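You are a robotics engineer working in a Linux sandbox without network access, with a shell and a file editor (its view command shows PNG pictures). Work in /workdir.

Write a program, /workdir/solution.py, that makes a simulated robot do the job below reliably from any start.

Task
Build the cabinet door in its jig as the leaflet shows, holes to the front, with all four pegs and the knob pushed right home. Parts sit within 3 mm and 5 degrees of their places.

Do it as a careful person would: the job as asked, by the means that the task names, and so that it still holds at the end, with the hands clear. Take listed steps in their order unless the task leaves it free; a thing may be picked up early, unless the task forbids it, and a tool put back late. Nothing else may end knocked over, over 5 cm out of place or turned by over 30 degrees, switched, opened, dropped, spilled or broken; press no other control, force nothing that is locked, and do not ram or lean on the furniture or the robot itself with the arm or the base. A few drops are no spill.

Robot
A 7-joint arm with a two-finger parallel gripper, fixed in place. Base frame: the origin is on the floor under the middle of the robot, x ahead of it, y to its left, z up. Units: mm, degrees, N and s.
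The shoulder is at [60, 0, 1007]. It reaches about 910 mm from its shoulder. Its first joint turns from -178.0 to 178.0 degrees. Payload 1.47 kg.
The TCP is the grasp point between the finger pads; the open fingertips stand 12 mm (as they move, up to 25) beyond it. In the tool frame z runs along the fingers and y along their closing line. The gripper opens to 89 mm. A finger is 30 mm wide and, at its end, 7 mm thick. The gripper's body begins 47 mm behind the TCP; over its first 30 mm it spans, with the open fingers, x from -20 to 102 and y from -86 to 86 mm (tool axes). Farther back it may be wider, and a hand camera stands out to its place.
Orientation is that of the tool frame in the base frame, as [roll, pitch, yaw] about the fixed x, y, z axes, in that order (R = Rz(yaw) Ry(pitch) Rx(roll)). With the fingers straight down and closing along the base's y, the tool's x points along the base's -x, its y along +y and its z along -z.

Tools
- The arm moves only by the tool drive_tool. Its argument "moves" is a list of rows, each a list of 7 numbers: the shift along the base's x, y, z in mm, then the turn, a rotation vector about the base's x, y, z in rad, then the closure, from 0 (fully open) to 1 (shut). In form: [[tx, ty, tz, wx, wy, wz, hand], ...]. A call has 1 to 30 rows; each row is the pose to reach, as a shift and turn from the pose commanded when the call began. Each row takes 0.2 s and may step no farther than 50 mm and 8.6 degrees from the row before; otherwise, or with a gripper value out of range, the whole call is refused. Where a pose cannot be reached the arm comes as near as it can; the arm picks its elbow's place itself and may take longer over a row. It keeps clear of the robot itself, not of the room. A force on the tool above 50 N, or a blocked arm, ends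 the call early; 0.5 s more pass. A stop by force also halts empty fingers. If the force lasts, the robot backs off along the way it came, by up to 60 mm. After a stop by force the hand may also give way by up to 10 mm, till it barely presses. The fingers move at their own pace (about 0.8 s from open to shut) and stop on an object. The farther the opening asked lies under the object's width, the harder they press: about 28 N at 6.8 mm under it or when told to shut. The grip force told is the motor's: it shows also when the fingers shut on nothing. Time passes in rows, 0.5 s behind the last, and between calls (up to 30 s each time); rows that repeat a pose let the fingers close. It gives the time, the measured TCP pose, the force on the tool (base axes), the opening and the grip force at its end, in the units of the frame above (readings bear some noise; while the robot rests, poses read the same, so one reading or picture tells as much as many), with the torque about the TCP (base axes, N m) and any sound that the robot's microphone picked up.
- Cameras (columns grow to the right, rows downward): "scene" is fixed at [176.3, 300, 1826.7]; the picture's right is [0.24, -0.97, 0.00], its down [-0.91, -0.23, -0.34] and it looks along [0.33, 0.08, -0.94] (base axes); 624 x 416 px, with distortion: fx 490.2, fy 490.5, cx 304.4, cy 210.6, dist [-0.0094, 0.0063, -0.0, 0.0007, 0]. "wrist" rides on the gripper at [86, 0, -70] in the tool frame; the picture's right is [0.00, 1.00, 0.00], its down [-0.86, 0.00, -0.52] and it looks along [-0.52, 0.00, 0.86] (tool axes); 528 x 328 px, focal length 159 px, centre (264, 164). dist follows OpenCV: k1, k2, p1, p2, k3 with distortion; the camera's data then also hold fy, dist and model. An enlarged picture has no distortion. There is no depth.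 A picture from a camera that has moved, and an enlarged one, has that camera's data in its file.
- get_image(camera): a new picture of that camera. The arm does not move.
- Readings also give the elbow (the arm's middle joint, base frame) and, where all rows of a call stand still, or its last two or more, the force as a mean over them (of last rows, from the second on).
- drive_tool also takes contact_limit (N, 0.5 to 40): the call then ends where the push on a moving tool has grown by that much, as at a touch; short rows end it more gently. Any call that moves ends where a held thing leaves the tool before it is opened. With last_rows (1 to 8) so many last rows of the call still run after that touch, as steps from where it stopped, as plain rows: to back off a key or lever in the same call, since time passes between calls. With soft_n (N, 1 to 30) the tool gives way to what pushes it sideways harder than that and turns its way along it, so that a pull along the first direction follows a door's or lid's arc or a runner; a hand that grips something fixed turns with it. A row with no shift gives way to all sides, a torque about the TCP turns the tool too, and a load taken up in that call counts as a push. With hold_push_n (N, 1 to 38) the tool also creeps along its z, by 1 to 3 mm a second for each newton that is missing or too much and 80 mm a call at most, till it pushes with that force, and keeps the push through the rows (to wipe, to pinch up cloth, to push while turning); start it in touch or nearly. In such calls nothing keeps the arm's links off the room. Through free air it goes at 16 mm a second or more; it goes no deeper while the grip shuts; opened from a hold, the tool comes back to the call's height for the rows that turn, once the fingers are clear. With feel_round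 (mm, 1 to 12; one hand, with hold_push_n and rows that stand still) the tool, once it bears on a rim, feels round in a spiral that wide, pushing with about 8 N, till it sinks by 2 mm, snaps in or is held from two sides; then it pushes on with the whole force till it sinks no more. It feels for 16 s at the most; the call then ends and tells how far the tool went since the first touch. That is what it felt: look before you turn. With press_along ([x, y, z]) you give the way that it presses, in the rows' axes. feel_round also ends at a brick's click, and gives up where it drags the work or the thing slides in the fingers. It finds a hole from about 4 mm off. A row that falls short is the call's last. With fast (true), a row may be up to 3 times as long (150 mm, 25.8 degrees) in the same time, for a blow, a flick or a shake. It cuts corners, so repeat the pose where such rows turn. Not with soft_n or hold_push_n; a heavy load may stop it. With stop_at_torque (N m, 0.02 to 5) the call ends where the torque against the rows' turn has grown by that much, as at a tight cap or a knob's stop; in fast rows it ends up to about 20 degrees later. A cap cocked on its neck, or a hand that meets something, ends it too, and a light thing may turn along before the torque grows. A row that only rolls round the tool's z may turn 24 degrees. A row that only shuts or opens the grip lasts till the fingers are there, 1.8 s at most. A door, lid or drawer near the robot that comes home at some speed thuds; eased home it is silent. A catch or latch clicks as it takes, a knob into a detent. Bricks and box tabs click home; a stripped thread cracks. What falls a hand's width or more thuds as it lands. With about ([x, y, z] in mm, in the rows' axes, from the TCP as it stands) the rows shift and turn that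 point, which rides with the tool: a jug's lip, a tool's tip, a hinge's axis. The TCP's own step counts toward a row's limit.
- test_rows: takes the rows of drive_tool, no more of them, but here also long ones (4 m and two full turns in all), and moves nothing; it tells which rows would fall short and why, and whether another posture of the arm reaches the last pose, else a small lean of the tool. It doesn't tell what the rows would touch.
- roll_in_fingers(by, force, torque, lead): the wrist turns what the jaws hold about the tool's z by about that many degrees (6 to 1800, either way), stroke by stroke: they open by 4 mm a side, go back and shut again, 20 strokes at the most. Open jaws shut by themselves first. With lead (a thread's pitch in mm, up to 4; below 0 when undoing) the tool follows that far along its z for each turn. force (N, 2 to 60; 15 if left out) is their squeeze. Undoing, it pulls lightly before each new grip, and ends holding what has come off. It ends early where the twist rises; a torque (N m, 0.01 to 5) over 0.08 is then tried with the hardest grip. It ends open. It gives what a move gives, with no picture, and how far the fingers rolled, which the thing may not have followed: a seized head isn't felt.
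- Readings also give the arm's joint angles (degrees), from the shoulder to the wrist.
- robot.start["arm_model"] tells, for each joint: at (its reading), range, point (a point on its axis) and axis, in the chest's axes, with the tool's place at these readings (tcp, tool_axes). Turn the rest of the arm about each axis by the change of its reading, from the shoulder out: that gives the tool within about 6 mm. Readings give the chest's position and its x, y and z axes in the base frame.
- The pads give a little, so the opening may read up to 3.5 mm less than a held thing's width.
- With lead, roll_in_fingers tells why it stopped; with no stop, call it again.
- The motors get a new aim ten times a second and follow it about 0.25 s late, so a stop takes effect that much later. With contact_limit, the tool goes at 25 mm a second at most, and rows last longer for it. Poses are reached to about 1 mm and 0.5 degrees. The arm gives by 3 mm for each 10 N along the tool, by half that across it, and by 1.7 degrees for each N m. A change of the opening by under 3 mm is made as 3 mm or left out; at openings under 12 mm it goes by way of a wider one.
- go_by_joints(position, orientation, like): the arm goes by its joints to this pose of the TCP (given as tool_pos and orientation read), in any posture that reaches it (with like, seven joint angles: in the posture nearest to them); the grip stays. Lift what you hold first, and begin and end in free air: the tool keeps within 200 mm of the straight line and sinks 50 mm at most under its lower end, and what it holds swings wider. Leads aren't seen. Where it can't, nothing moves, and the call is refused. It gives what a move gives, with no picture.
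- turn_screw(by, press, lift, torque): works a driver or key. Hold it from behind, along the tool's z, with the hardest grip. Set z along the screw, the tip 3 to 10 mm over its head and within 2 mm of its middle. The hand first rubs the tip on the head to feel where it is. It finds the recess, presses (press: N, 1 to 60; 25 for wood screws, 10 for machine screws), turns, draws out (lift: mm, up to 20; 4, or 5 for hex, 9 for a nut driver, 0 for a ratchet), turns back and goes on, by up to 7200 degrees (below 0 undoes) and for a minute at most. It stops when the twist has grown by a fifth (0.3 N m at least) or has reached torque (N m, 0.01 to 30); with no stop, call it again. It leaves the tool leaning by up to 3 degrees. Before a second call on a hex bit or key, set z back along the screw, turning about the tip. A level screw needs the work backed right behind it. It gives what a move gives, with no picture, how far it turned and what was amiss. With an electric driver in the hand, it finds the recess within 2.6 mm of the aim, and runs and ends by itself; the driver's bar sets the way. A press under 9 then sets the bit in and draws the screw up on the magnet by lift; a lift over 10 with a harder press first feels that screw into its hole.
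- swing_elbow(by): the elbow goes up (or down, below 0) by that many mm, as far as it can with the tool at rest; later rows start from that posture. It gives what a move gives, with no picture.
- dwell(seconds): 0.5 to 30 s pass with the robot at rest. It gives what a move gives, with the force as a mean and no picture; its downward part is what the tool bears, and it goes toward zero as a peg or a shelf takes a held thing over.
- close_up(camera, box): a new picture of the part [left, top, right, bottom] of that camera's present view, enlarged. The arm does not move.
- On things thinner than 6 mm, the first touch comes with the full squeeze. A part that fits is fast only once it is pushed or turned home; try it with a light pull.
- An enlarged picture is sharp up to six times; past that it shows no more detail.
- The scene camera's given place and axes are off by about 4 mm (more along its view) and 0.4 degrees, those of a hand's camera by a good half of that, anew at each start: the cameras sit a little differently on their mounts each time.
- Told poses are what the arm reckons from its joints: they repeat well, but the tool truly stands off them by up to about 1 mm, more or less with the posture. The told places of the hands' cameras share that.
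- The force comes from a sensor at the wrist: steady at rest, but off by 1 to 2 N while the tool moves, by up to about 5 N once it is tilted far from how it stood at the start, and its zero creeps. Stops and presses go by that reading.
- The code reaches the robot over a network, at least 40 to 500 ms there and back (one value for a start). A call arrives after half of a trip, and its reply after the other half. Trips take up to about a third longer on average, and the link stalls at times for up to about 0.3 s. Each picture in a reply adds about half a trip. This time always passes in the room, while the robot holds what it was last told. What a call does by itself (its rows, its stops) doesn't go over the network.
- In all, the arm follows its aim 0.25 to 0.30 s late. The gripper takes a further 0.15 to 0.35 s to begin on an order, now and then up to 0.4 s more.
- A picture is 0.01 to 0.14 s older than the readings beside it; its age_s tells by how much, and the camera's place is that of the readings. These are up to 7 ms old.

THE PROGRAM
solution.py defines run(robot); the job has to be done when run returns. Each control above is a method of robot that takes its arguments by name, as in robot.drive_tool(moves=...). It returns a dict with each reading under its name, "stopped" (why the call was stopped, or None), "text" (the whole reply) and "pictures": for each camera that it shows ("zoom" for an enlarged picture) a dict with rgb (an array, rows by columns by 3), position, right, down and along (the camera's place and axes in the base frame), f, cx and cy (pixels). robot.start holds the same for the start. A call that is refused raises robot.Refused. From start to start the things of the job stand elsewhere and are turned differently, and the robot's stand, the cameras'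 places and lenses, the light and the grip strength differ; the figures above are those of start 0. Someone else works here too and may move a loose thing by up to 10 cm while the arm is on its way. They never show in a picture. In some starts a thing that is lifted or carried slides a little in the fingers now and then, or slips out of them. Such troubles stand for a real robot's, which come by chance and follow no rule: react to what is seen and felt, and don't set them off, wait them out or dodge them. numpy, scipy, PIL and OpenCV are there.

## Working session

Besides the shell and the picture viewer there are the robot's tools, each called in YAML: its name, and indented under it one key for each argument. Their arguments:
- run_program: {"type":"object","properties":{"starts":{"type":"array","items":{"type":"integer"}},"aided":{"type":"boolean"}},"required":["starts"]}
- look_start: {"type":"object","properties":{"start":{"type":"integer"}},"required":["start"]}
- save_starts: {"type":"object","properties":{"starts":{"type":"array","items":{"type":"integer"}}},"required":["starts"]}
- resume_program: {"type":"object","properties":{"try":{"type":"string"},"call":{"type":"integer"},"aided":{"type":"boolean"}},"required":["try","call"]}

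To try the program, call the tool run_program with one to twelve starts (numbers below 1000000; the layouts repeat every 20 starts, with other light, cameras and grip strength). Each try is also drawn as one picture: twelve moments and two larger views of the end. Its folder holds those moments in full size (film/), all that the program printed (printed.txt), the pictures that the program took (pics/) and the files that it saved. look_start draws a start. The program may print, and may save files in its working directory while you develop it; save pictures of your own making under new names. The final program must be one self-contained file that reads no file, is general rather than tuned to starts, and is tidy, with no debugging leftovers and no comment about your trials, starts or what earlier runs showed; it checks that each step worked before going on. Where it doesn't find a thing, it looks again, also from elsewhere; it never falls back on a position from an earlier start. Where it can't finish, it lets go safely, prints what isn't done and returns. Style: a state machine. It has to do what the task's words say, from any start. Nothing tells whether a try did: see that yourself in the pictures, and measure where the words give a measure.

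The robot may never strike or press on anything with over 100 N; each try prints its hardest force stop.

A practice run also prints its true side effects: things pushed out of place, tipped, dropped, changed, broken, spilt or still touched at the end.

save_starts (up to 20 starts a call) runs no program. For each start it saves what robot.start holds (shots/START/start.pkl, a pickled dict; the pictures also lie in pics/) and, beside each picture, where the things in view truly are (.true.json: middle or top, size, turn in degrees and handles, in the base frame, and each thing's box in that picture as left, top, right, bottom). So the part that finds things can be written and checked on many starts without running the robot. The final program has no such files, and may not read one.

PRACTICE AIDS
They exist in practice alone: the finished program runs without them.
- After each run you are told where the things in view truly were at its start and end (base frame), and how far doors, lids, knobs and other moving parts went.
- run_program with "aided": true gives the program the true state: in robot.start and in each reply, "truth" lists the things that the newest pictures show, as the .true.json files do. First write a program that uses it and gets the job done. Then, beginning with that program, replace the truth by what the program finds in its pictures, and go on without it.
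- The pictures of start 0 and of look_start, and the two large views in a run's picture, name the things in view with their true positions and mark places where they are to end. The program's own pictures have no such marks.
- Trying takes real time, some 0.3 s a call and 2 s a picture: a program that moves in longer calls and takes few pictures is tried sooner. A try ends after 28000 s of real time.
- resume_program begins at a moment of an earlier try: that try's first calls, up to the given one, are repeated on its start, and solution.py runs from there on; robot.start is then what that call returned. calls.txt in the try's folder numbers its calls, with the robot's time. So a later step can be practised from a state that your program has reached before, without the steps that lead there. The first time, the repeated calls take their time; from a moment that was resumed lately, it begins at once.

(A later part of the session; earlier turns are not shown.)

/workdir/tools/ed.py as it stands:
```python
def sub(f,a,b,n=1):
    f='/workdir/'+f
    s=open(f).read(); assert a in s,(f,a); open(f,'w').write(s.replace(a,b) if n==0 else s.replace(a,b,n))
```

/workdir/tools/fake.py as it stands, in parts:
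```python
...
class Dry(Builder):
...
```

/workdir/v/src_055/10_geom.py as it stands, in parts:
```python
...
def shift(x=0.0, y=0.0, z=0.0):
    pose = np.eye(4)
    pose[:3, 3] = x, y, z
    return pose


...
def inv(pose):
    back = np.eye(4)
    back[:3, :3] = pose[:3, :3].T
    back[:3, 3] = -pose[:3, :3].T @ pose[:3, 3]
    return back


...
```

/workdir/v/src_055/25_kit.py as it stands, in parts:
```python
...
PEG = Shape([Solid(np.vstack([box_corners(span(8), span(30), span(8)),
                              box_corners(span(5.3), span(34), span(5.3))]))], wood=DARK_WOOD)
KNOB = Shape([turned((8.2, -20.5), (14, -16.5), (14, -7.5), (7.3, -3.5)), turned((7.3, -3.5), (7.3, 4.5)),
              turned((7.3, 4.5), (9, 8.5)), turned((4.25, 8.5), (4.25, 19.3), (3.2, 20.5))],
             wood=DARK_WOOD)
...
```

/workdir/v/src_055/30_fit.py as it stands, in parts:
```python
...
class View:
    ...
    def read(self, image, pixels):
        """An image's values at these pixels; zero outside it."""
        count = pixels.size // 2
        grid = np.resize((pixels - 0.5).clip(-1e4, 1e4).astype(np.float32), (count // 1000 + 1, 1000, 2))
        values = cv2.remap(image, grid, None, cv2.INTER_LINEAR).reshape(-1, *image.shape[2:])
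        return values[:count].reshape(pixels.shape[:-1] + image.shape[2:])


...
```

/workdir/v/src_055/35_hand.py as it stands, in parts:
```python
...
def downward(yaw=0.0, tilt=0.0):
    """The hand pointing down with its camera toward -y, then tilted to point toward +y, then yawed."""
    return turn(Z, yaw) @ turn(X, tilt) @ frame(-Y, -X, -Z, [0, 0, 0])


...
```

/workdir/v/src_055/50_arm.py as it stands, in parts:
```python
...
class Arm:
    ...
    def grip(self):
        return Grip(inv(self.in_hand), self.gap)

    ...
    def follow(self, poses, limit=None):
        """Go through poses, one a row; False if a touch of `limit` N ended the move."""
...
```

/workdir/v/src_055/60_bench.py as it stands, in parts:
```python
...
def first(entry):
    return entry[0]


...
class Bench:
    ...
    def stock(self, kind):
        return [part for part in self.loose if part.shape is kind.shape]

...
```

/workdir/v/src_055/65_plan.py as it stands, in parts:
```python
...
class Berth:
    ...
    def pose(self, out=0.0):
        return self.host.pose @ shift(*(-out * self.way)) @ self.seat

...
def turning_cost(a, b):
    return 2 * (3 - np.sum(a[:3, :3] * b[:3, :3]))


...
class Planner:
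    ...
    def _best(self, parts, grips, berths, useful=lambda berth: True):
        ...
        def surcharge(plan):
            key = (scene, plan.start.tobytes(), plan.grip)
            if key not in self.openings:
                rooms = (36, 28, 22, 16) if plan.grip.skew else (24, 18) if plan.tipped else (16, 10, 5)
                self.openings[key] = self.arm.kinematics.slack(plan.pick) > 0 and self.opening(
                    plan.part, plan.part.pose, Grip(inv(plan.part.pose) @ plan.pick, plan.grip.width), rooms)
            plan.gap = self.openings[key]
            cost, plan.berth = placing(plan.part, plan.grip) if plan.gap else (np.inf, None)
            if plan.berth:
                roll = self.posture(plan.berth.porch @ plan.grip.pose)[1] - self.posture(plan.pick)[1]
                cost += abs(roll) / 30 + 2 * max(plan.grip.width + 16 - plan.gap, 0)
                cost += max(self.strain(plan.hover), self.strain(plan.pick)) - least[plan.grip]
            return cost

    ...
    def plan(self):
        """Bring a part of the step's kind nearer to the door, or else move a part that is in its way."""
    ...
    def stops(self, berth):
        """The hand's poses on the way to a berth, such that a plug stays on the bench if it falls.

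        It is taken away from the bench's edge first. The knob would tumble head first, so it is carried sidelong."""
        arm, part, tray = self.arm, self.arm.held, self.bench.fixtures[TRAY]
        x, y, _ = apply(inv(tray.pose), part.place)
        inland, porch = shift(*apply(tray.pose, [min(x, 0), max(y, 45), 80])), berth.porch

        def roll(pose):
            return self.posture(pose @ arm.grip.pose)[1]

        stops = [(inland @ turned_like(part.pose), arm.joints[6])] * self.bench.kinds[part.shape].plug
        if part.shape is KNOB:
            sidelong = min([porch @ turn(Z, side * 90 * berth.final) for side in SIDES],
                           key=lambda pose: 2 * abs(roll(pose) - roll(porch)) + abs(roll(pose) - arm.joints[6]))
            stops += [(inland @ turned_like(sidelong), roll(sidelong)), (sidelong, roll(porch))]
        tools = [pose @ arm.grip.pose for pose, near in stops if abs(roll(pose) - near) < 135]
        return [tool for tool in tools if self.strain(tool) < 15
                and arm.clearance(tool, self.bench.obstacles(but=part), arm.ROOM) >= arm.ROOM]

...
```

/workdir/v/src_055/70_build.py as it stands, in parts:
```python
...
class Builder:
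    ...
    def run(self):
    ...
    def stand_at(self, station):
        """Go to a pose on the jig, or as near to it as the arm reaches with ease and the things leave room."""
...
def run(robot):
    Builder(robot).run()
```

run_program:
  starts: [436,437,438,439,440,441,442,443,444]

```text
start 436: the program ran to its end; ended at 1004 s after 519 calls; force stops 0; side effects: none; picture: runs/057_start436/film.png
truly, at the start (base frame, mm): hinge stile middle [414.0, 409.0, 762.0], turned -48.0 degrees; knob stile middle [339.0, 367.0, 762.0], turned -47.0 degrees; end rail middle [212.0, 559.0, 829.0], turned -45.0 degrees; middle rail middle [269.0, 615.0, 829.0], turned -45.0 degrees; end rail middle [325.0, 672.0, 829.0], turned 135.0 degrees; door panel middle [636.0, 269.0, 808.0], turned -45.0 degrees; door panel middle [686.0, 318.0, 808.0], turned -45.0 degrees; square peg middle [519.0, 246.0, 766.0], turned -48.0 degrees; square peg middle [543.0, 225.0, 766.0], turned -46.0 degrees; square peg middle [576.0, 194.0, 766.0], turned -41.0 degrees; square peg middle [612.0, 159.0, 766.0], turned -45.0 degrees; wooden knob middle [683.0, 85.0, 751.0], turned -176.0 degrees
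truly, at the end (base frame, mm): hinge stile middle [484.0, 484.0, 802.0], turned -45.0 degrees; knob stile middle [483.0, 485.0, 957.0], turned -45.0 degrees; end rail middle [393.0, 575.0, 880.0], turned -45.0 degrees; middle rail middle [484.0, 484.0, 880.0], turned -45.0 degrees; end rail middle [574.0, 395.0, 880.0], turned 135.0 degrees; door panel middle [438.0, 529.0, 879.0], turned 135.0 degrees; door panel middle [529.0, 439.0, 879.0], turned -45.0 degrees; square peg middle [385.0, 567.0, 950.0], turned 135.0 degrees; square peg middle [566.0, 388.0, 950.0], turned 135.0 degrees; square peg middle [567.0, 387.0, 810.0], turned -45.0 degrees; square peg middle [386.0, 567.0, 810.0], turned -44.0 degrees; wooden knob middle [520.0, 423.0, 961.0], turned -45.0 degrees
carry: the part has left the fingers
carry: the part has left the fingers
The door is built.

start 437: the program ran to its end; ended at 775 s after 450 calls; force stops 0; side effects: none; picture: runs/057_start437/film.png
truly, at the start (base frame, mm): hinge stile middle [412.0, 447.0, 762.0], turned -50.0 degrees; knob stile middle [387.0, 373.0, 762.0], turned -52.0 degrees; end rail middle [212.0, 559.0, 829.0], turned -45.0 degrees; middle rail middle [269.0, 615.0, 829.0], turned -45.0 degrees; end rail middle [325.0, 672.0, 829.0], turned 135.0 degrees; door panel middle [636.0, 269.0, 808.0], turned -45.0 degrees; door panel middle [686.0, 318.0, 808.0], turned -45.0 degrees; square peg middle [530.0, 240.0, 766.0], turned -54.0 degrees; square peg middle [555.0, 216.0, 766.0], turned -45.0 degrees; square peg middle [583.0, 187.0, 766.0], turned -45.0 degrees; square peg middle [610.0, 160.0, 766.0], turned -60.0 degrees; wooden knob middle [660.0, 82.0, 751.0], turned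 -2.0 degrees
truly, at the end (base frame, mm): hinge stile middle [484.0, 484.0, 802.0], turned -45.0 degrees; knob stile middle [483.0, 485.0, 957.0], turned -45.0 degrees; end rail middle [393.0, 575.0, 880.0], turned -45.0 degrees; middle rail middle [483.0, 485.0, 880.0], turned -45.0 degrees; end rail middle [574.0, 395.0, 880.0], turned 135.0 degrees; door panel middle [438.0, 530.0, 879.0], turned 135.0 degrees; door panel middle [528.0, 440.0, 879.0], turned -45.0 degrees; square peg middle [567.0, 387.0, 810.0], turned -45.0 degrees; square peg middle [386.0, 567.0, 810.0], turned 135.0 degrees; square peg middle [385.0, 568.0, 950.0], turned -45.0 degrees; square peg middle [566.0, 388.0, 950.0], turned -45.0 degrees; wooden knob middle [520.0, 423.0, 961.0], turned -45.0 degrees
The door is built.

start 438: the program ran to its end; ended at 675 s after 403 calls; force stops 0; side effects: none; picture: runs/057_start438/film.png
truly, at the start (base frame, mm): hinge stile middle [369.0, 409.0, 762.0], turned -54.0 degrees; knob stile middle [342.0, 302.0, 762.0], turned -50.0 degrees; end rail middle [177.0, 523.0, 829.0], turned -45.0 degrees; middle rail middle [233.0, 580.0, 829.0], turned -45.0 degrees; end rail middle [290.0, 636.0, 829.0], turned 135.0 degrees; door panel middle [601.0, 233.0, 808.0], turned -45.0 degrees; door panel middle [650.0, 283.0, 808.0], turned -45.0 degrees; square peg middle [491.0, 209.0, 766.0], turned -45.0 degrees; square peg middle [524.0, 177.0, 766.0], turned -41.0 degrees; square peg middle [557.0, 139.0, 766.0], turned -48.0 degrees; square peg middle [576.0, 124.0, 766.0], turned -45.0 degrees; wooden knob middle [671.0, 35.0, 751.0], turned -91.0 degrees
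truly, at the end (base frame, mm): hinge stile middle [448.0, 449.0, 802.0], turned -45.0 degrees; knob stile middle [448.0, 449.0, 957.0], turned -45.0 degrees; end rail middle [358.0, 539.0, 880.0], turned -45.0 degrees; middle rail middle [448.0, 449.0, 880.0], turned -45.0 degrees; end rail middle [539.0, 359.0, 880.0], turned 135.0 degrees; door panel middle [404.0, 494.0, 879.0], turned -45.0 degrees; door panel middle [494.0, 403.0, 879.0], turned -45.0 degrees; square peg middle [531.0, 351.0, 810.0], turned -45.0 degrees; square peg middle [350.0, 532.0, 810.0], turned 135.0 degrees; square peg middle [350.0, 532.0, 950.0], turned -44.0 degrees; square peg middle [531.0, 351.0, 950.0], turned -45.0 degrees; wooden knob middle [485.0, 387.0, 961.0], turned 135.0 degrees
The door is built.

start 439: the program ran to its end; ended at 694 s after 413 calls; force stops 0; side effects: none; picture: runs/057_start439/film.png
truly, at the start (base frame, mm): hinge stile middle [398.0, 295.0, 762.0], turned -41.0 degrees; knob stile middle [308.0, 257.0, 762.0], turned -49.0 degrees; end rail middle [177.0, 453.0, 829.0], turned -45.0 degrees; middle rail middle [233.0, 509.0, 829.0], turned -45.0 degrees; end rail middle [290.0, 566.0, 829.0], turned 135.0 degrees; door panel middle [601.0, 163.0, 808.0], turned -45.0 degrees; door panel middle [650.0, 212.0, 808.0], turned -45.0 degrees; square peg middle [496.0, 138.0, 766.0], turned -46.0 degrees; square peg middle [515.0, 113.0, 766.0], turned -49.0 degrees; square peg middle [550.0, 83.0, 766.0], turned -49.0 degrees; square peg middle [576.0, 53.0, 766.0], turned -45.0 degrees; wooden knob middle [671.0, -24.0, 751.0], turned 121.0 degrees
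truly, at the end (base frame, mm): hinge stile middle [448.0, 378.0, 802.0], turned -45.0 degrees; knob stile middle [448.0, 379.0, 957.0], turned -45.0 degrees; end rail middle [358.0, 468.0, 880.0], turned -45.0 degrees; middle rail middle [448.0, 379.0, 880.0], turned -45.0 degrees; end rail middle [538.0, 288.0, 880.0], turned 135.0 degrees; door panel middle [403.0, 423.0, 879.0], turned -45.0 degrees; door panel middle [493.0, 334.0, 879.0], turned -45.0 degrees; square peg middle [531.0, 281.0, 950.0], turned -45.0 degrees; square peg middle [351.0, 461.0, 950.0], turned -45.0 degrees; square peg middle [351.0, 461.0, 810.0], turned 135.0 degrees; square peg middle [531.0, 281.0, 810.0], turned -45.0 degrees; wooden knob middle [485.0, 316.0, 961.0], turned -49.0 degrees
The door is built.

start 440: the program ran to its end; ended at 869 s after 535 calls; force stops 0; side effects: none; picture: runs/057_start440/film.png
truly, at the start (base frame, mm): hinge stile middle [404.0, 416.0, 762.0], turned -43.0 degrees; knob stile middle [344.0, 390.0, 762.0], turned -48.0 degrees; end rail middle [212.0, 559.0, 829.0], turned -45.0 degrees; middle rail middle [269.0, 615.0, 829.0], turned -45.0 degrees; end rail middle [325.0, 672.0, 829.0], turned 135.0 degrees; door panel middle [636.0, 269.0, 808.0], turned -45.0 degrees; door panel middle [686.0, 318.0, 808.0], turned -45.0 degrees; square peg middle [527.0, 244.0, 766.0], turned -45.0 degrees; square peg middle [550.0, 215.0, 766.0], turned -43.0 degrees; square peg middle [583.0, 187.0, 766.0], turned -45.0 degrees; square peg middle [607.0, 159.0, 766.0], turned -42.0 degrees; wooden knob middle [649.0, 122.0, 772.0], turned -45.0 degrees
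truly, at the end (base frame, mm): hinge stile middle [484.0, 484.0, 802.0], turned -45.0 degrees; knob stile middle [484.0, 485.0, 957.0], turned -45.0 degrees; end rail middle [394.0, 575.0, 880.0], turned -45.0 degrees; middle rail middle [484.0, 484.0, 880.0], turned -45.0 degrees; end rail middle [574.0, 394.0, 880.0], turned 135.0 degrees; door panel middle [438.0, 530.0, 879.0], turned 135.0 degrees; door panel middle [529.0, 439.0, 879.0], turned -45.0 degrees; square peg middle [386.0, 567.0, 950.0], turned -45.0 degrees; square peg middle [567.0, 387.0, 810.0], turned -45.0 degrees; square peg middle [567.0, 387.0, 950.0], turned -45.0 degrees; square peg middle [386.0, 567.0, 810.0], turned -44.0 degrees; wooden knob middle [521.0, 422.0, 961.0], turned 135.0 degrees
The door is built.

start 441: the program ran to its end; ended at 773 s after 460 calls; force stops 0; side effects: none; picture: runs/057_start441/film.png
truly, at the start (base frame, mm): hinge stile middle [439.0, 244.0, 762.0], turned -46.0 degrees; knob stile middle [407.0, 179.0, 762.0], turned -46.0 degrees; end rail middle [247.0, 382.0, 829.0], turned -45.0 degrees; middle rail middle [304.0, 438.0, 829.0], turned -45.0 degrees; end rail middle [361.0, 495.0, 829.0], turned 135.0 degrees; door panel middle [672.0, 92.0, 808.0], turned -45.0 degrees; door panel middle [721.0, 142.0, 808.0], turned -45.0 degrees; square peg middle [561.0, 69.0, 766.0], turned -40.0 degrees; square peg middle [590.0, 39.0, 766.0], turned -45.0 degrees; square peg middle [619.0, 11.0, 766.0], turned -45.0 degrees; square peg middle [647.0, -18.0, 766.0], turned -45.0 degrees; wooden knob middle [739.0, -82.0, 760.0], turned -42.0 degrees
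truly, at the end (base frame, mm): hinge stile middle [519.0, 307.0, 802.0], turned -45.0 degrees; knob stile middle [519.0, 307.0, 957.0], turned -45.0 degrees; end rail middle [429.0, 397.0, 880.0], turned -45.0 degrees; middle rail middle [520.0, 307.0, 880.0], turned -45.0 degrees; end rail middle [610.0, 217.0, 880.0], turned 135.0 degrees; door panel middle [474.0, 353.0, 879.0], turned -45.0 degrees; door panel middle [565.0, 261.0, 879.0], turned -45.0 degrees; square peg middle [601.0, 209.0, 810.0], turned -45.0 degrees; square peg middle [422.0, 390.0, 810.0], turned 135.0 degrees; square peg middle [602.0, 210.0, 950.0], turned -45.0 degrees; square peg middle [422.0, 390.0, 950.0], turned -45.0 degrees; wooden knob middle [556.0, 245.0, 961.0], turned -45.0 degrees
The door is built.

start 442: the program ran to its end; ended at 806 s after 434 calls; force stops 0; side effects: none; picture: runs/057_start442/film.png
truly, at the start (base frame, mm): hinge stile middle [379.0, 268.0, 762.0], turned -47.0 degrees; knob stile middle [296.0, 252.0, 762.0], turned -46.0 degrees; end rail middle [141.0, 417.0, 829.0], turned -45.0 degrees; middle rail middle [198.0, 474.0, 829.0], turned -45.0 degrees; end rail middle [254.0, 530.0, 829.0], turned 135.0 degrees; door panel middle [566.0, 127.0, 808.0], turned -45.0 degrees; door panel middle [615.0, 177.0, 808.0], turned -45.0 degrees; square peg middle [462.0, 100.0, 766.0], turned -52.0 degrees; square peg middle [489.0, 69.0, 766.0], turned -40.0 degrees; square peg middle [517.0, 37.0, 766.0], turned -40.0 degrees; square peg middle [541.0, 23.0, 766.0], turned -47.0 degrees; wooden knob middle [614.0, -63.0, 760.0], turned -64.0 degrees
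truly, at the end (base frame, mm): hinge stile middle [413.0, 343.0, 802.0], turned -45.0 degrees; knob stile middle [413.0, 343.0, 957.0], turned -45.0 degrees; end rail middle [323.0, 433.0, 880.0], turned -45.0 degrees; middle rail middle [413.0, 343.0, 880.0], turned -45.0 degrees; end rail middle [503.0, 253.0, 880.0], turned 135.0 degrees; door panel middle [368.0, 388.0, 879.0], turned -45.0 degrees; door panel middle [458.0, 298.0, 879.0], turned -45.0 degrees; square peg middle [496.0, 245.0, 950.0], turned -45.0 degrees; square peg middle [315.0, 425.0, 950.0], turned -44.0 degrees; square peg middle [496.0, 245.0, 810.0], turned -45.0 degrees; square peg middle [316.0, 425.0, 810.0], turned 135.0 degrees; wooden knob middle [450.0, 281.0, 961.0], turned -45.0 degrees
The door is built.

start 443: the program ran to its end; ended at 788 s after 419 calls; force stops 0; side effects: none; picture: runs/057_start443/film.png
truly, at the start (base frame, mm): hinge stile middle [433.0, 281.0, 762.0], turned -42.0 degrees; knob stile middle [371.0, 244.0, 762.0], turned -45.0 degrees; end rail middle [212.0, 417.0, 829.0], turned -45.0 degrees; middle rail middle [269.0, 474.0, 829.0], turned -45.0 degrees; end rail middle [325.0, 530.0, 829.0], turned 135.0 degrees; door panel middle [636.0, 127.0, 808.0], turned -45.0 degrees; door panel middle [686.0, 177.0, 808.0], turned -45.0 degrees; square peg middle [526.0, 104.0, 766.0], turned -39.0 degrees; square peg middle [566.0, 61.0, 766.0], turned -46.0 degrees; square peg middle [583.0, 46.0, 766.0], turned -45.0 degrees; square peg middle [612.0, 18.0, 766.0], turned -45.0 degrees; wooden knob middle [649.0, -20.0, 772.0], turned -45.0 degrees
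truly, at the end (base frame, mm): hinge stile middle [484.0, 343.0, 802.0], turned -45.0 degrees; knob stile middle [483.0, 344.0, 957.0], turned -45.0 degrees; end rail middle [393.0, 434.0, 880.0], turned -45.0 degrees; middle rail middle [484.0, 343.0, 880.0], turned -45.0 degrees; end rail middle [574.0, 253.0, 880.0], turned 135.0 degrees; door panel middle [438.0, 389.0, 879.0], turned -45.0 degrees; door panel middle [528.0, 299.0, 879.0], turned -45.0 degrees; square peg middle [567.0, 245.0, 810.0], turned -45.0 degrees; square peg middle [385.0, 426.0, 950.0], turned -45.0 degrees; square peg middle [566.0, 246.0, 950.0], turned -45.0 degrees; square peg middle [386.0, 426.0, 810.0], turned 135.0 degrees; wooden knob middle [520.0, 282.0, 961.0], turned 135.0 degrees
The door is built.

start 444: the program ran to its end; ended at 606 s after 404 calls; force stops 0; side effects: none; picture: runs/057_start444/film.png
truly, at the start (base frame, mm): hinge stile middle [505.0, 274.0, 762.0], turned -40.0 degrees; knob stile middle [440.0, 229.0, 762.0], turned -44.0 degrees; end rail middle [283.0, 417.0, 829.0], turned -45.0 degrees; middle rail middle [339.0, 474.0, 829.0], turned -45.0 degrees; end rail middle [396.0, 530.0, 829.0], turned 135.0 degrees; door panel middle [707.0, 127.0, 808.0], turned -45.0 degrees; door panel middle [757.0, 177.0, 808.0], turned -45.0 degrees; square peg middle [604.0, 103.0, 766.0], turned -47.0 degrees; square peg middle [634.0, 72.0, 766.0], turned -46.0 degrees; square peg middle [659.0, 43.0, 766.0], turned -48.0 degrees; square peg middle [681.0, 12.0, 766.0], turned -44.0 degrees; wooden knob middle [720.0, -20.0, 772.0], turned -45.0 degrees
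truly, at the end (base frame, mm): hinge stile middle [554.0, 343.0, 802.0], turned -45.0 degrees; knob stile middle [555.0, 343.0, 957.0], turned -45.0 degrees; end rail middle [465.0, 433.0, 880.0], turned -45.0 degrees; middle rail middle [555.0, 343.0, 880.0], turned -45.0 degrees; end rail middle [645.0, 253.0, 880.0], turned 135.0 degrees; door panel middle [509.0, 388.0, 879.0], turned -45.0 degrees; door panel middle [600.0, 298.0, 879.0], turned -45.0 degrees; square peg middle [638.0, 245.0, 950.0], turned -46.0 degrees; square peg middle [458.0, 425.0, 950.0], turned -45.0 degrees; square peg middle [637.0, 245.0, 810.0], turned -45.0 degrees; square peg middle [457.0, 426.0, 810.0], turned -45.0 degrees; wooden knob middle [592.0, 281.0, 961.0], turned 135.0 degrees
The door is built.
```

```bash
cd /workdir; for p in "lower left" "lower right"; do awk -v p="== fit $p peg" 'index($0,p)==1{f=1} f&&/^== release/{exit} f&&/(drive|TRUE square|==)/{print}' runs/056_start427/log.txt | sed 's/  */ /g; s/{.contact_limit.: 6.0}//; s/gap.*//; s/#.*->//' | tr '\n' ' ' | cut -c1-1500; echo; done
```

```text
== fit lower left peg cpu 68    [-128.8 -59.3 85.7] F [-1 1 -1]   TRUE square peg [-129.2 -33.6 70. ] y-180 t90   [-127.8 -58.4 86.8] F [-1 1 -1]   TRUE square peg [-128.5 -32.9 71. ] y-180 t90   [-128.5 -46.6 86.2] F [-1 2 -2]   TRUE square peg [-128.5 -21.6 70. ] y-180 t91   [-128.5 -45.7 86.5] F [-1 0 -2]   TRUE square peg [-128.5 -20.2 70. ] y-180 t91   [-128.5 -43.9 86. ] F [-1 -6 2]   TRUE square peg [-128.5 -18.8 70. ] y-180 t91   [-128.5 -43.4 86.2] F [ 0 -7 0]   TRUE square peg [-129.2 -18. 70. ] y-180 t91   [-128.5 -43.1 86.3] F [-1 -8 1]    [-128.6 -40.8 86.3] F [-1 -6 -1]   TRUE square peg [-129.2 -15.2 70. ] y-180 t91   [-128.3 -38.5 86.7] F [-1 -6 -1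]   TRUE square peg [-128.5 -13.1 70. ] y-180 t91   [-128.2 -38.3 86.7] F [-1 -7 -1]    [-128.6 -36.9 86.3] F [-1 -9 0]   TRUE square peg [-128.5 -11.7 70. ] y-180 t91   [-128.6 -36.7 86.4] F [ -1 -11 1]    [-128.6 -37.3 86.2] F [-1 2 -4]    [-128.5 -36. 86.1] F [-1 -2 -1]   TRUE square peg [-128.5 -10.3 70. ] y-180 t91   [-128.5 -35.9 86.2] F [ 1 -10 3]    [-128.5 -35.7 86.2] F [ 1 -13 2]    [-128.5 -35.4 86.2] F [ -1 -18 2]    [-128.5 -35.3 86.2] F [ -1 -20 1]    [-128.5 -37.3 85.6] F [-1 1 -4]   TRUE square peg [-128.5 -11.7 70. ] y-180 t90 

== fit lower right peg cpu 70    [126.8 -59.6 87.6] F [-1 1 -1]   TRUE square peg [126.1 -33.9 70. ] y0 t90   [127. -60.2 88.5] F [-1 1 -1]   TRUE square peg [126.1 -33.9 71. ] y0 t89   [126.9 -47. 87.5] F [ 0 2 -1]   TRUE square peg [-128.5 -10.3 70. ] y179 t90  TRUE square peg [126.1 -21.2 70. ] y0 t90   [126.9 -45.6 87.8] F [ 0 -2 -2]   TRUE square peg [-129.2 -11. 70. ] y-180 t90  TRUE square peg [126.1 -19.7 70. ] y0 t90   [126.9 -45.5 87.8] F [-1 -9 2]    [127. -45.3 87.6] F [ 0 0 -2]    [126.9 -45.2 87.6] F [-1 -7 1]    [127.2 -44.8 87.5] F [ -1 -11 2]   TRUE square peg [126.8 -19. 70. ] y0 t89   [126.9 -42. 87.5] F [ 0 -9 0]   TRUE square peg [126.1 -16.9 70. ] y0 t89   [127. -39.5 87.8] F [ 0 -9 -2]   TRUE square peg [126. -14.1 70. ] y0 t89   [127.1 -37.3 88. ] F [ -1 -11 1]   TRUE square peg [126.8 -12. 70. ] y0 t90   [127. -35.7 87.8] F [ -1 -15 1]   TRUE square peg [126. -9.8 70. ] y0 t90   [127. -35.7 87.8] F [ -1 -17 1]    [126.9 -35.4 87.9] F [ -1 -19 1]    [127. -36.1 87.3] F [-1 1 -4]   TRUE square peg [126.7 -10.6 70. ] y0 t91 
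```

View /workdir/runs/057_start440/film.png

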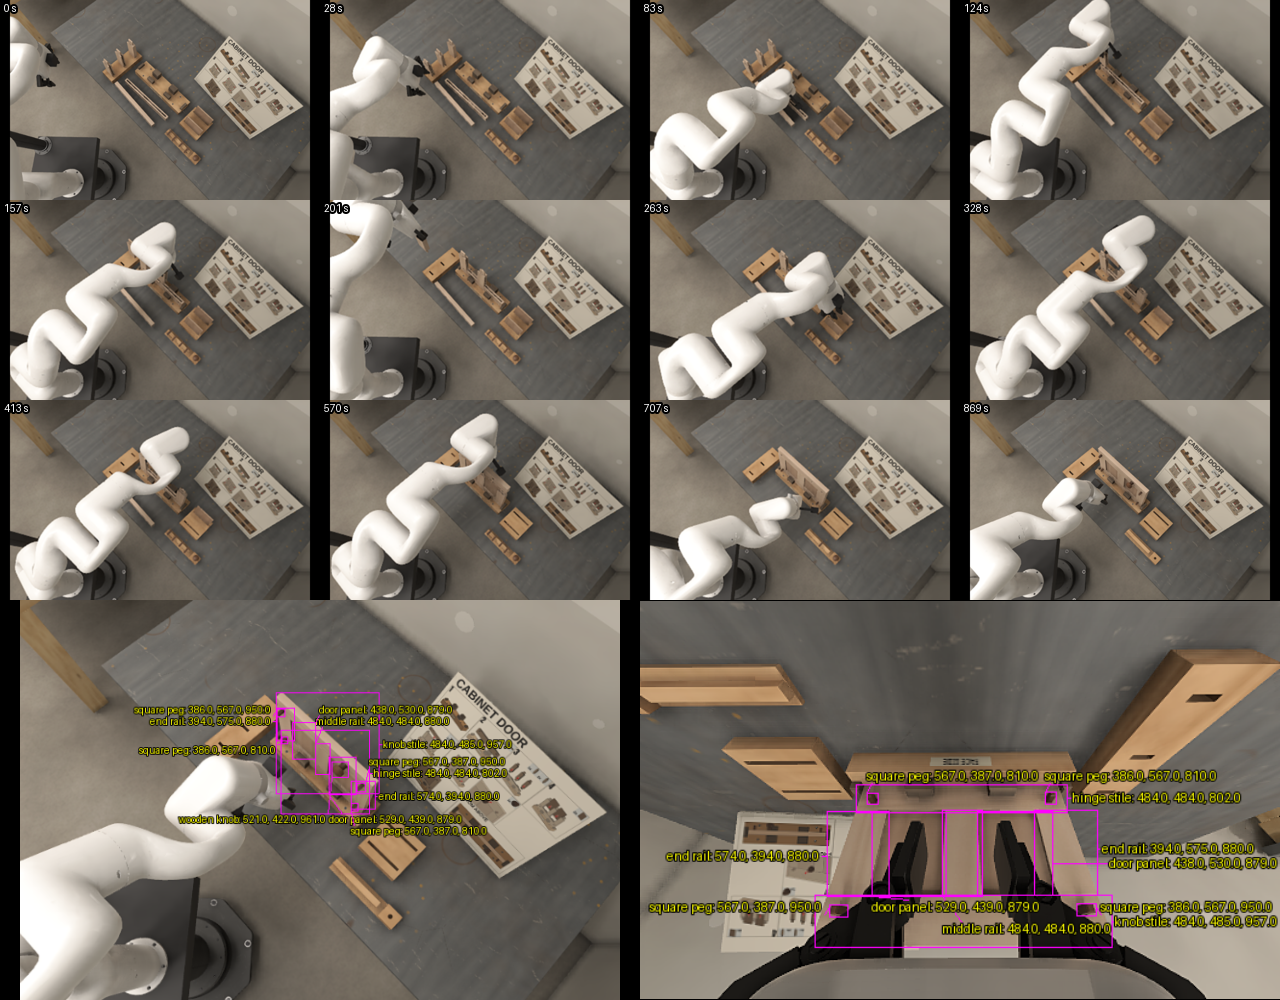

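View /workdir/runs/057_start440/film/05_201s.png

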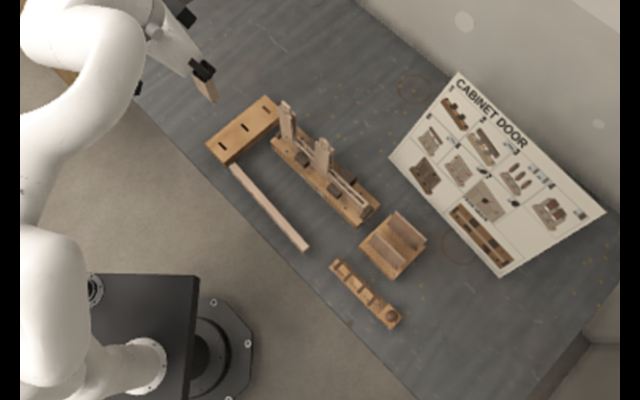

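```bash
cd /workdir && cat tools/fake.py; cat src/40_kin.py
```

```text
# kinematic dry run of planner + travel on the 20 layouts (dev only)
exec(open('/workdir/tools/data.py').read())
NAMES={id(v):k for k,v in list(globals().items()) if isinstance(v,Shape)}
def layout(s):
    T=json.load(open(glob.glob(f'/workdir/shots/{s}/pics/*scene*.true.json')[0]))
    T=T if isinstance(T,list) else T.get('things',T)
    m=[t for t in T if t['name']=='middle rail'][0]; R=turn(Z,m['yaw'])
    J=shift(*(np.array(m['centre'])-apply(R,[-245,-60,89])))@R
    S={'hinge stile':HINGE_STILE,'knob stile':KNOB_STILE,'end rail':END_RAIL,'middle rail':MIDDLE_RAIL,'door panel':PANEL,'square peg':PEG,'wooden knob':KNOB}
    parts=[]
    for t in T:
        if t['name'] in S:
            p=shift(*t['centre'])@turn(Z,t['yaw'])
            if t['name']=='square peg' and abs((inv(J)@p)[1,1])<0.7: p=p@turn(Z,90)
            if t['name']=='wooden knob':
                if s in (6,14,17): p=shift(*t['centre'])@R@turn(Z,{6:108,14:161,17:-13}[s])
                p=p@(turn(X,-90) if t['tilt']==0 else turn(X,90) if t['tilt']==180 else turn(X,-KNOB_LEAN))
                if t['tilt']: p=shift(z=740)@resting(KNOB,p)
            parts.append(Thing(S[t['name']],p))
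    return J,parts
class Fake:
    class Refused(Exception): pass
    def __init__(self,s):
        self.start=pickle.load(open(f'/workdir/shots/{s}/start.pkl','rb')); self.k=Kinematics(self.start); self.k.low-=6; self.k.high+=6; self.k.NEAREST=110
        self.j=np.array(self.start['joint angles']); self.p=self.k.forward(self.j)[0]; self.g=88.7; self.b=None; self.n=0; self.low=0
    def reply(self,text=''):
        return {'tool_pos':self.p[:3,3],'orientation':Rotation.from_matrix(self.p[:3,:3]).as_euler('xyz',degrees=True),'joint angles':self.j,'ft_force':[0,0,0],'finger_gap':self.g,'stopped':None,'text':text}
    def drive_tool(self,moves,**k):
        p0=self.p.copy(); self.n+=len(moves); assert len(moves)<=30
        for m in np.array(moves):
            p=p0.copy(); p[:3,3]+=m[:3]; p[:3,:3]=Rotation.from_rotvec(m[3:6]).as_matrix()@p[:3,:3]
            d,a=apart(p,self.p); assert d<49 and a<8.5,(d,a)
            j=self.k.solve(p,self.j,relax=False)
            if j is None or abs(j[2])>100:
                o=self.k.postures(p); j=min(o,key=lambda e:abs(e[1]-self.j)[6])[1] if o else j
            if j is None: print('OOR',self.j); return self.reply('out of reach')
            self.p,self.j=p,j
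            if self.b.arm.held: self.low=min(self.low,(inv(self.b.bench.jig.pose)@p@self.b.arm.in_hand)[1,3])
        self.g=max(88.8*(1-m[6]),self.b.plan.grip.width if self.b.plan else 0)
        return self.reply()
    def swing_elbow(self,by):
        j=self.k.solve(self.p,self.j); self.j=self.j if j is None else j; return self.reply()
    def go_by_joints(self,position,orientation,like):
        self.n+=1
        self.p=shift(*position); self.p[:3,:3]=Rotation.from_euler('xyz',orientation,degrees=True).as_matrix(); self.j=np.array(like); return self.reply()
class Dry(Builder):
    def __init__(self,s,steps=None):
        r=Fake(s); r.b=self; self.r=r
        Builder.__init__(self,r); J,parts=layout(s)
        self.bench=b=Bench(Thing(JIG,J),self.steps); b.loose=parts
        b.fixtures.update({RAIL_RACK:Thing(RAIL_RACK,J@shift(-245,-60)),PANEL_RACK:Thing(PANEL_RACK,J@shift(260,-10)),TRAY:Thing(TRAY,J@shift(290,-140))})
        self.eyes.look=lambda *a:None; b.confirm=lambda *a:True; self.out=[]
    def sight(self,*a): return 1
    def upside_down(self):
        import os
        w=os.environ.get('WRONG') and self.arm.held.shape in STILES and self.plan.start[2,1]>.5 and abs(self.arm.held.pose[2,2])>.7 and 'TUR' not in self.out
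        if w: self.out.append('TUR')
        return w
    def recover(self): print('RECOVER at',self.step.name,apply(inv(self.bench.jig.pose),self.arm.pose[:3,3]))
    def inspect(self): pass
    def grasp(self):
        p=self.plan; J=self.bench.jig.pose; t=inv(J)@p.pick; e=p.berth.seat@p.grip.pose
        d=lambda t:'%d/%d%s'%(np.degrees(np.arccos(np.clip(-t[2,2],-1,1)))+.5,heading(t[:3,2]) if t[2,2]>-.99 else heading(t[:3,0]),'^' if t[2,0]>.1 else 'v' if t[2,0]<-.1 else '')
        self.out.append('%s c%.0f g%d %s>%s%s s%.0f,%.0f'%(NAMES[id(p.part.shape)][:3],p.grip.cost,p.gap-p.grip.width,d(t),d(e),('' if p.berth.final else ' PERCH')+' TIP'*p.tipped+(' SKEW%d@%s'%(p.grip.skew,p.grip.pose[[0,2],3].round()))*bool(p.grip.skew)+' LOW'*(p.berth.mouth==118),self.planner.strain(p.hover),self.planner.strain(p.berth.porch@p.grip.pose)))
        return Builder.grasp(self)
if __name__=='__main__':
    for s in map(int,sys.argv[1:]):
        t=time.time(); b=Dry(s); b.find_jig=b.choose; b.run()
        print(s,'%.0fs'%(time.time()-t),'rows',b.r.n,'y%.0f'%b.r.low,' | '.join(b.out))
# ---------------------------------------------------------------------------
# The arm's kinematics
# ---------------------------------------------------------------------------

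class Kinematics:
    EASE = np.array([0.1, 0.1, 0.4, 0.1, 0.45, 0.1, 0.05])    # dislike of each joint's departure
    EASY = np.array([0.0, 20.0, 0.0, 100.0, 0.0, 50.0, 0.0])
    MARGINS = np.array([22, 22, 22, 12, 22, 22, 9])           # how far each joint should stay from its ends
    AMENDS = np.array([1, 1, 0, 1, 0, 0.7, 0])                # how readily each joint departs from an even turn
    # The middle joints' readings from which postures are sought; the last two turn the wrist over, for a level hand.
    SEEDS = [(20, 0, 100, 0, 50), (0, 0, 140, 130, 55), (0, 0, 140, -130, 55)]
    MAST = np.array([-90.0, 165.0])                           # the pole on the robot's stand
    STRAIGHT = 33.0                                           # the elbow's reading near full stretch
    NEAREST = 120.0                                           # how near the wrist may come to the first axis

    def __init__(self, start):
        model = start['arm_model']
        chest = frame(*start['chest axes'], start['chest position'])
        self.at = np.array(model['at'])
        self.low, self.high = np.array(model['range']).T
        self.low[3] = self.STRAIGHT
        self.points = apply(chest, model['point'])
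        self.axes = unit(np.array(model['axis'])) @ chest[:3, :3].T
        self.tool = chest @ frame(*model['tool_axes'], model['tcp'])
        self.wrist = apply(inv(self.tool), self.points[4])
        self.stretch = np.linalg.norm(self.forward(self.low)[1][4] - self.points[1])

    def forward(self, joints):
        """The tool's pose, and a point and the axis of each joint."""
        pose, points, axes = np.eye(4), [], []
        for point, axis, angle in zip(self.points, self.axes, joints - self.at):
            points.append(apply(pose, point))
            axes.append(pose[:3, :3] @ axis)
            step = turn(axis, angle)
            step[:3, 3] = point - step[:3, :3] @ point
            pose = pose @ step
        return pose @ self.tool, np.array(points), np.array(axes)

    def strain(self, joints, relax=True):
        """Residuals that grow in awkward postures and near the joints' ends, and their slopes."""
        margins = self.MARGINS if relax else 5
        over = joints - np.clip(joints, self.low + margins, self.high - margins)
        residuals = np.r_[relax * self.EASE * (joints - self.EASY), 3 * over]
        return residuals, np.vstack([np.diag(relax * self.EASE), np.diag(3.0 * (over != 0))])

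    def solve(self, goal, joints, relax=True):
        """A posture for a pose: the easiest found from these joints, or else the nearest; or None."""
        joints = np.array(joints, float)
        for _ in range(40):
            pose, points, axes = self.forward(joints)
            miss = np.r_[goal[:3, 3] - pose[:3, 3], 5 * six_of(goal @ inv(pose))[3:]]
            slopes = np.vstack([np.radians(np.cross(axes, pose[:3, 3] - points)).T, 5 * axes.T])
            residuals, eases = self.strain(joints, relax)
            normal = 30 * slopes.T @ slopes + eases.T @ eases + 0.5 * np.eye(7)
            step = np.linalg.solve(normal, 30 * slopes.T @ miss - eases.T @ residuals)
            size = np.abs(step).max()
            joints += step * min(1.0, 25 / max(size, 1e-9))
            if size < 0.2:
                break
        by_mast = relax and np.linalg.norm(points[3, :2] - self.MAST) < 135
        return joints if np.linalg.norm(miss) < 3 and self.allows(joints, points, relax) and not by_mast else None

    def allows(self, joints, points, with_ease=True):
        room = np.minimum(joints - self.low, self.high - joints).min()
        return room > 3 and np.linalg.norm((points[4] - points[0])[:2]) > self.NEAREST + 50 * with_ease

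    def way(self, first, last, count, straight):
        """The postures from one to another by even turns; if `straight`, amended to keep the TCP on its line."""
        line = np.linspace(*(self.forward(joints)[0][:3, 3] for joints in (first, last)), count)
        for joints, place in zip(np.linspace(first, last, count), line):
            for _ in range(4 * straight):
                pose, points, axes = self.forward(joints)
                slopes = np.radians(np.cross(axes, pose[:3, 3] - points)).T * self.AMENDS
                pull = np.linalg.solve(slopes @ slopes.T + 12 * np.eye(3), place - pose[:3, 3])
                joints = joints + self.AMENDS * (pull @ slopes)
            yield joints

    def slack(self, goal):
        """How much farther than a pose the arm would reach at full stretch."""
        x, y, z = apply(inv(goal), self.points[1])
        return self.stretch - np.hypot(np.hypot(x, y) - np.hypot(*self.wrist[:2]), z - self.wrist[2])

    def postures(self, goal):
        """(cost, joints) of the postures that reach a pose, the easiest first."""
        if self.slack(goal) < 0:
            return []
        bearing = heading(apply(goal, [0, 0, -200]) - self.points[0])
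        found, level = [], goal[2, 2] > -0.4
        for seed, roll in itertools.product(self.SEEDS if level else self.SEEDS[:1], (-120, 120)):
            joints = self.solve(goal, [bearing, *seed, roll])
            if joints is None or max(abs(joints[2]), abs(joints[0] - bearing)) > (55 if level else 85):
                continue
            if all(np.abs(joints - other).max() > 10 for _, other in found):
                found.append((np.linalg.norm(self.strain(joints)[0]), joints))
        return sorted(found, key=lambda entry: entry[0])
```

```bash
cd /workdir && cat > tools/ppath.py <<'E'
# ppath.py L..: dry run of the plug steps; per plug: rows carried, rows above 120 mm, top height, least y while above 100
import sys
A=sys.argv[1:]; sys.argv=sys.argv[:1]; __name__='x'
exec(open('/workdir/tools/fake.py').read())
tot=np.zeros(3)
for s in map(int,A):
    b=Dry(s); bench=b.bench; J=bench.jig.pose; t=time.time()
    for st in b.steps[:6]:
        part=bench.stock(st.kind)[0]; bench.loose.remove(part); part.pose=J@st.seat; st.part=part; st.done=True
    b.stand_at(shift(60,-50,300)@downward(-90)); path={}; follow=b.arm.follow; on=[0]
    def f(poses,limit=None):
        if b.arm.held and b.step.kind.plug and on[0]: path.setdefault(b.step.name,[]).extend((inv(J)@p@b.arm.in_hand)[:3,3] for p in poses)
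        return follow(poses,limit)
    def carry():
        on[0]=1; r=Builder.carry(b); on[0]=0; return r
    b.arm.follow=f; b.carry=carry; b.find_jig=b.choose; b.run(); o=[]
    for k,p in path.items():
        p=np.array(p); hi=p[p[:,2]>120]; tot+=[len(p),len(hi),(hi[:,1]<-115).sum()]
        o.append('%d/%d z%.0f y%.0f'%(len(p),len(hi),p[:,2].max(),hi[:,1].min() if len(hi) else 0))
    print(s,' | '.join(o),flush=True)
print(tot)
E
export OMP_NUM_THREADS=1; (python3 tools/ppath.py 0 1 2 3 4 5 6 7 8 9 > /tmp/a & python3 tools/ppath.py 10 11 12 13 14 15 16 17 18 19 > /tmp/b; wait); cat /tmp/a /tmp/b; awk -v p="== carry upper left peg" 'index($0,p)==1{f=1} f&&/^== fit/{exit} f&&/(drive|swing)/{print}' runs/056_start427/log.txt | sed 's/  */ /g; s/F .*//'
```

```text
0 59/1 z120 y-84 | 10/0 z95 y0 | 57/38 z235 y-119 | 8/3 z210 y-89 | 44/28 z222 y-99
1 41/28 z250 y-176 | 10/0 z95 y0 | 14/8 z210 y-91 | 8/3 z210 y-89 | 80/30 z222 y-110
2 43/35 z300 y-99 | 11/0 z95 y0 | 56/39 z235 y-116 | 7/3 z210 y-87 | 74/31 z222 y-110
3 41/28 z250 y-176 | 7/0 z95 y0 | 58/38 z235 y-118 | 10/5 z210 y-91 | 47/30 z247 y-141
4 16/0 z95 y0 | 7/0 z86 y0 | 11/8 z210 y-120 | 5/3 z210 y-109 | 35/24 z222 y-87
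5 43/35 z250 y-97 | 9/0 z95 y0 | 57/38 z235 y-116 | 7/3 z210 y-89 | 44/22 z247 y-93
6 43/33 z300 y-98 | 10/0 z95 y0 | 57/38 z235 y-116 | 7/3 z210 y-87 | 29/19 z222 y-92
7 40/28 z250 y-181 | 10/0 z95 y0 | 56/38 z235 y-118 | 7/3 z210 y-89 | 34/22 z247 y-93
8 40/28 z250 y-182 | 11/0 z95 y0 | 55/33 z210 y-115 | 7/3 z210 y-88 | 46/25 z247 y-94
9 59/1 z120 y-84 | 8/0 z86 y0 | 56/37 z235 y-119 | 8/3 z210 y-88 | 40/19 z222 y-92
[1542.  814.  173.]
10 44/34 z300 y-99 | 7/0 z95 y0 | 57/34 z210 y-115 | 10/5 z210 y-91 | 29/21 z247 y-91
11 42/29 z250 y-177 | 11/0 z95 y0 | 56/32 z210 y-117 | 10/5 z210 y-91 | 32/20 z222 y-92
12 14/0 z95 y0 | 9/0 z95 y0 | 13/7 z210 y-90 | 9/5 z210 y-91 | 28/21 z247 y-101
13 61/0 z120 y0 | 8/0 z86 y0 | 57/43 z210 y-117 | 9/5 z210 y-91 | 38/22 z247 y-93
14 15/0 z95 y0 | 8/0 z95 y0 | 15/8 z210 y-90 | 9/5 z210 y-91 | 86/47 z247 y-120
15 40/28 z250 y-173 | 10/0 z95 y0 | 57/37 z235 y-118 | 8/3 z210 y-89 | 46/25 z247 y-94
16 59/0 z120 y0 | 9/0 z95 y0 | 58/38 z235 y-119 | 8/4 z210 y-90 | 79/49 z222 y-114
17 39/28 z250 y-190 | 9/0 z95 y0 | 56/32 z210 y-117 | 10/5 z210 y-91 | 69/22 z247 y-102
18 39/28 z250 y-189 | 8/0 z95 y0 | 57/38 z235 y-118 | 10/5 z210 y-91 | 40/25 z272 y-117
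19 40/29 z250 y-181 | 10/0 z95 y0 | 55/32 z210 y-117 | 7/3 z210 y-89 | 41/22 z247 y-93
[1541.  796.  192.]
 #305 t617 drive n1 [-0. 0. 25.] r0 -> [ 242.8 -166.1 102.6] 
 #306 t619 drive n2 [-0. 46. -6.1] r0 -> [ 242.7 -119.3 96.6] 
 #307 t623 drive n17 [-123.7 5.7 51.1] r119 -> [ 118.7 -113.9 147.5] 
 #308 t628 drive n17 [-123.1 3.9 51.3] r119 -> [ -3.6 -110.2 198.8] 
 #309 t632 drive n17 [-123.6 1.5 52.9] r119 -> [-127.4 -108.5 252.1] 
 #310 t634 drive n2 [ -0. -0. -25.1] r0 -> [-127.4 -108.1 226.9] 
```

```bash
cd /workdir && python3 - <<'E'
exec(open('tools/ed.py').read())
sub('src/65_plan.py','''                cost += abs(roll) / 30 + 2 * max(plan.grip.width + 16 - plan.gap, 0)
''','''                cost += abs(roll) / 30 + plan.berth.final * turning_cost(plan.start, plan.berth.pose())
                cost += 2 * max(plan.grip.width + 16 - plan.gap, 0)
''')
sub('src/65_plan.py','''        It is taken away from the bench's edge first. The knob would tumble head first, so it is carried sidelong."""''',
'''        It is taken away from the bench's edge first. A peg is kept low till it is under its hole.
        The knob would tumble head first, so it is carried sidelong."""''')
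sub('src/65_plan.py','''        if part.shape is KNOB:
            sidelong''','''        if part.shape is PEG:
            stops.append((shift(z=(inland - porch)[2, 3]) @ porch, roll(porch)))
        elif part.shape is KNOB:
            sidelong''')
E
export OMP_NUM_THREADS=1; (python3 tools/ppath.py 0 1 2 3 4 5 6 7 8 9 > /tmp/a & python3 tools/ppath.py 10 11 12 13 14 15 16 17 18 19 > /tmp/b; wait); cat /tmp/a /tmp/b
```

```text
0 62/7 z130 y-89 | 11/0 z95 y0 | 63/10 z210 y-89 | 10/3 z210 y-84 | 44/28 z222 y-99
1 70/47 z205 y-121 | 10/0 z95 y0 | 64/10 z210 y-88 | 9/3 z210 y-83 | 80/30 z222 y-110
2 68/48 z205 y-118 | 10/0 z95 y0 | 63/3 z210 y-83 | 13/3 z210 y-83 | 72/31 z222 y-110
3 67/56 z165 y-120 | 8/0 z95 y0 | 68/59 z210 y-118 | 11/3 z210 y-83 | 47/30 z247 y-141
4 61/0 z105 y0 | 9/0 z86 y0 | 59/3 z210 y-83 | 9/3 z210 y-83 | 35/24 z222 y-87
5 67/56 z165 y-117 | 10/0 z86 y0 | 63/10 z210 y-88 | 10/3 z210 y-83 | 44/22 z247 y-93
6 66/56 z165 y-117 | 10/0 z86 y0 | 69/59 z210 y-116 | 9/3 z210 y-84 | 30/19 z222 y-92
7 68/56 z165 y-119 | 11/0 z95 y0 | 68/58 z210 y-118 | 11/3 z210 y-83 | 34/22 z247 y-93
8 67/56 z165 y-119 | 9/0 z86 y0 | 64/10 z210 y-88 | 10/3 z210 y-84 | 46/25 z247 y-94
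9 62/7 z130 y-88 | 9/0 z86 y0 | 67/58 z210 y-119 | 12/3 z210 y-84 | 41/19 z222 y-92
[1980.  949.  134.]
10 61/0 z105 y0 | 8/0 z95 y0 | 64/10 z210 y-88 | 13/3 z210 y-83 | 30/22 z247 y-92
11 67/56 z165 y-118 | 8/0 z95 y0 | 69/41 z210 y-116 | 11/3 z210 y-83 | 32/20 z222 y-92
12 17/0 z105 y0 | 10/0 z95 y0 | 13/7 z210 y-90 | 12/3 z210 y-83 | 29/21 z247 y-101
13 64/7 z130 y-88 | 9/0 z86 y0 | 64/3 z210 y-83 | 13/3 z210 y-83 | 38/22 z247 y-93
14 18/0 z105 y0 | 9/0 z95 y0 | 15/8 z210 y-90 | 12/3 z210 y-84 | 87/47 z247 y-120
15 68/39 z205 y-117 | 11/0 z95 y0 | 68/58 z210 y-119 | 10/3 z210 y-84 | 46/25 z247 y-94
16 60/0 z105 y0 | 9/0 z95 y0 | 63/3 z210 y-83 | 11/3 z210 y-83 | 78/49 z222 y-114
17 62/7 z130 y-89 | 10/0 z95 y0 | 62/3 z210 y-84 | 12/3 z210 y-83 | 71/24 z272 y-117
18 61/0 z105 y0 | 11/0 z95 y0 | 68/59 z210 y-119 | 11/3 z210 y-84 | 39/25 z272 y-117
19 67/56 z165 y-119 | 9/0 z95 y0 | 69/41 z210 y-117 | 9/3 z210 y-83 | 41/22 z247 y-93
[1799.  705.   76.]
```

```bash
cd /workdir && export OMP_NUM_THREADS=1; cp src/65_plan.py /tmp/65.py; for f in 0.25 0.5; do sed "s|shift(z=(inland - porch)\[2, 3\]) @ porch|shift(*(berth.nominal[:3, :3] @ berth.lead * $f)[:2], (inland - porch)[2, 3]) @ porch|" /tmp/65.py > src/65_plan.py; (python3 tools/ppath.py 1 2 3 5 6 7 > /tmp/a & python3 tools/ppath.py 8 9 11 15 18 19 > /tmp/b; wait); cat /tmp/a /tmp/b | cut -d'|' -f1,3; done; cp /tmp/65.py src/65_plan.py
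```

```text
1 62/0 z105 y0 | 63/3 z210 y-91 
2 62/7 z130 y-99 | 63/3 z210 y-88 
3 61/0 z105 y0 | 61/3 z210 y-89 
5 60/0 z105 y0 | 61/3 z210 y-88 
6 60/0 z105 y0 | 64/10 z210 y-99 
7 61/0 z105 y0 | 61/3 z210 y-88 
[1165.  204.    8.]
8 61/0 z105 y0 | 62/3 z210 y-88 
9 60/0 z105 y0 | 61/3 z210 y-89 
11 61/0 z105 y0 | 63/3 z210 y-88 
15 61/0 z105 y0 | 61/3 z210 y-88 
18 61/0 z105 y0 | 62/3 z210 y-89 
19 62/7 z130 y-99 | 62/3 z210 y-89 
[1100.  178.    1.]
1 62/0 z105 y0 | 63/3 z210 y-100 
2 60/0 z105 y0 | 63/3 z210 y-94 
3 61/0 z105 y0 | 62/3 z210 y-95 
5 60/0 z105 y0 | 61/3 z210 y-94 
6 60/0 z105 y0 | 62/3 z210 y-94 
7 61/0 z105 y0 | 61/3 z210 y-95 
[1160.  180.    0.]
8 61/0 z105 y0 | 62/3 z210 y-95 
9 60/0 z105 y0 | 60/3 z210 y-95 
11 61/0 z105 y0 | 62/3 z210 y-94 
15 61/0 z105 y0 | 61/3 z210 y-94 
18 61/0 z105 y0 | 61/3 z210 y-95 
19 60/0 z105 y0 | 62/3 z210 y-95 
[1092.  169.    0.]
```

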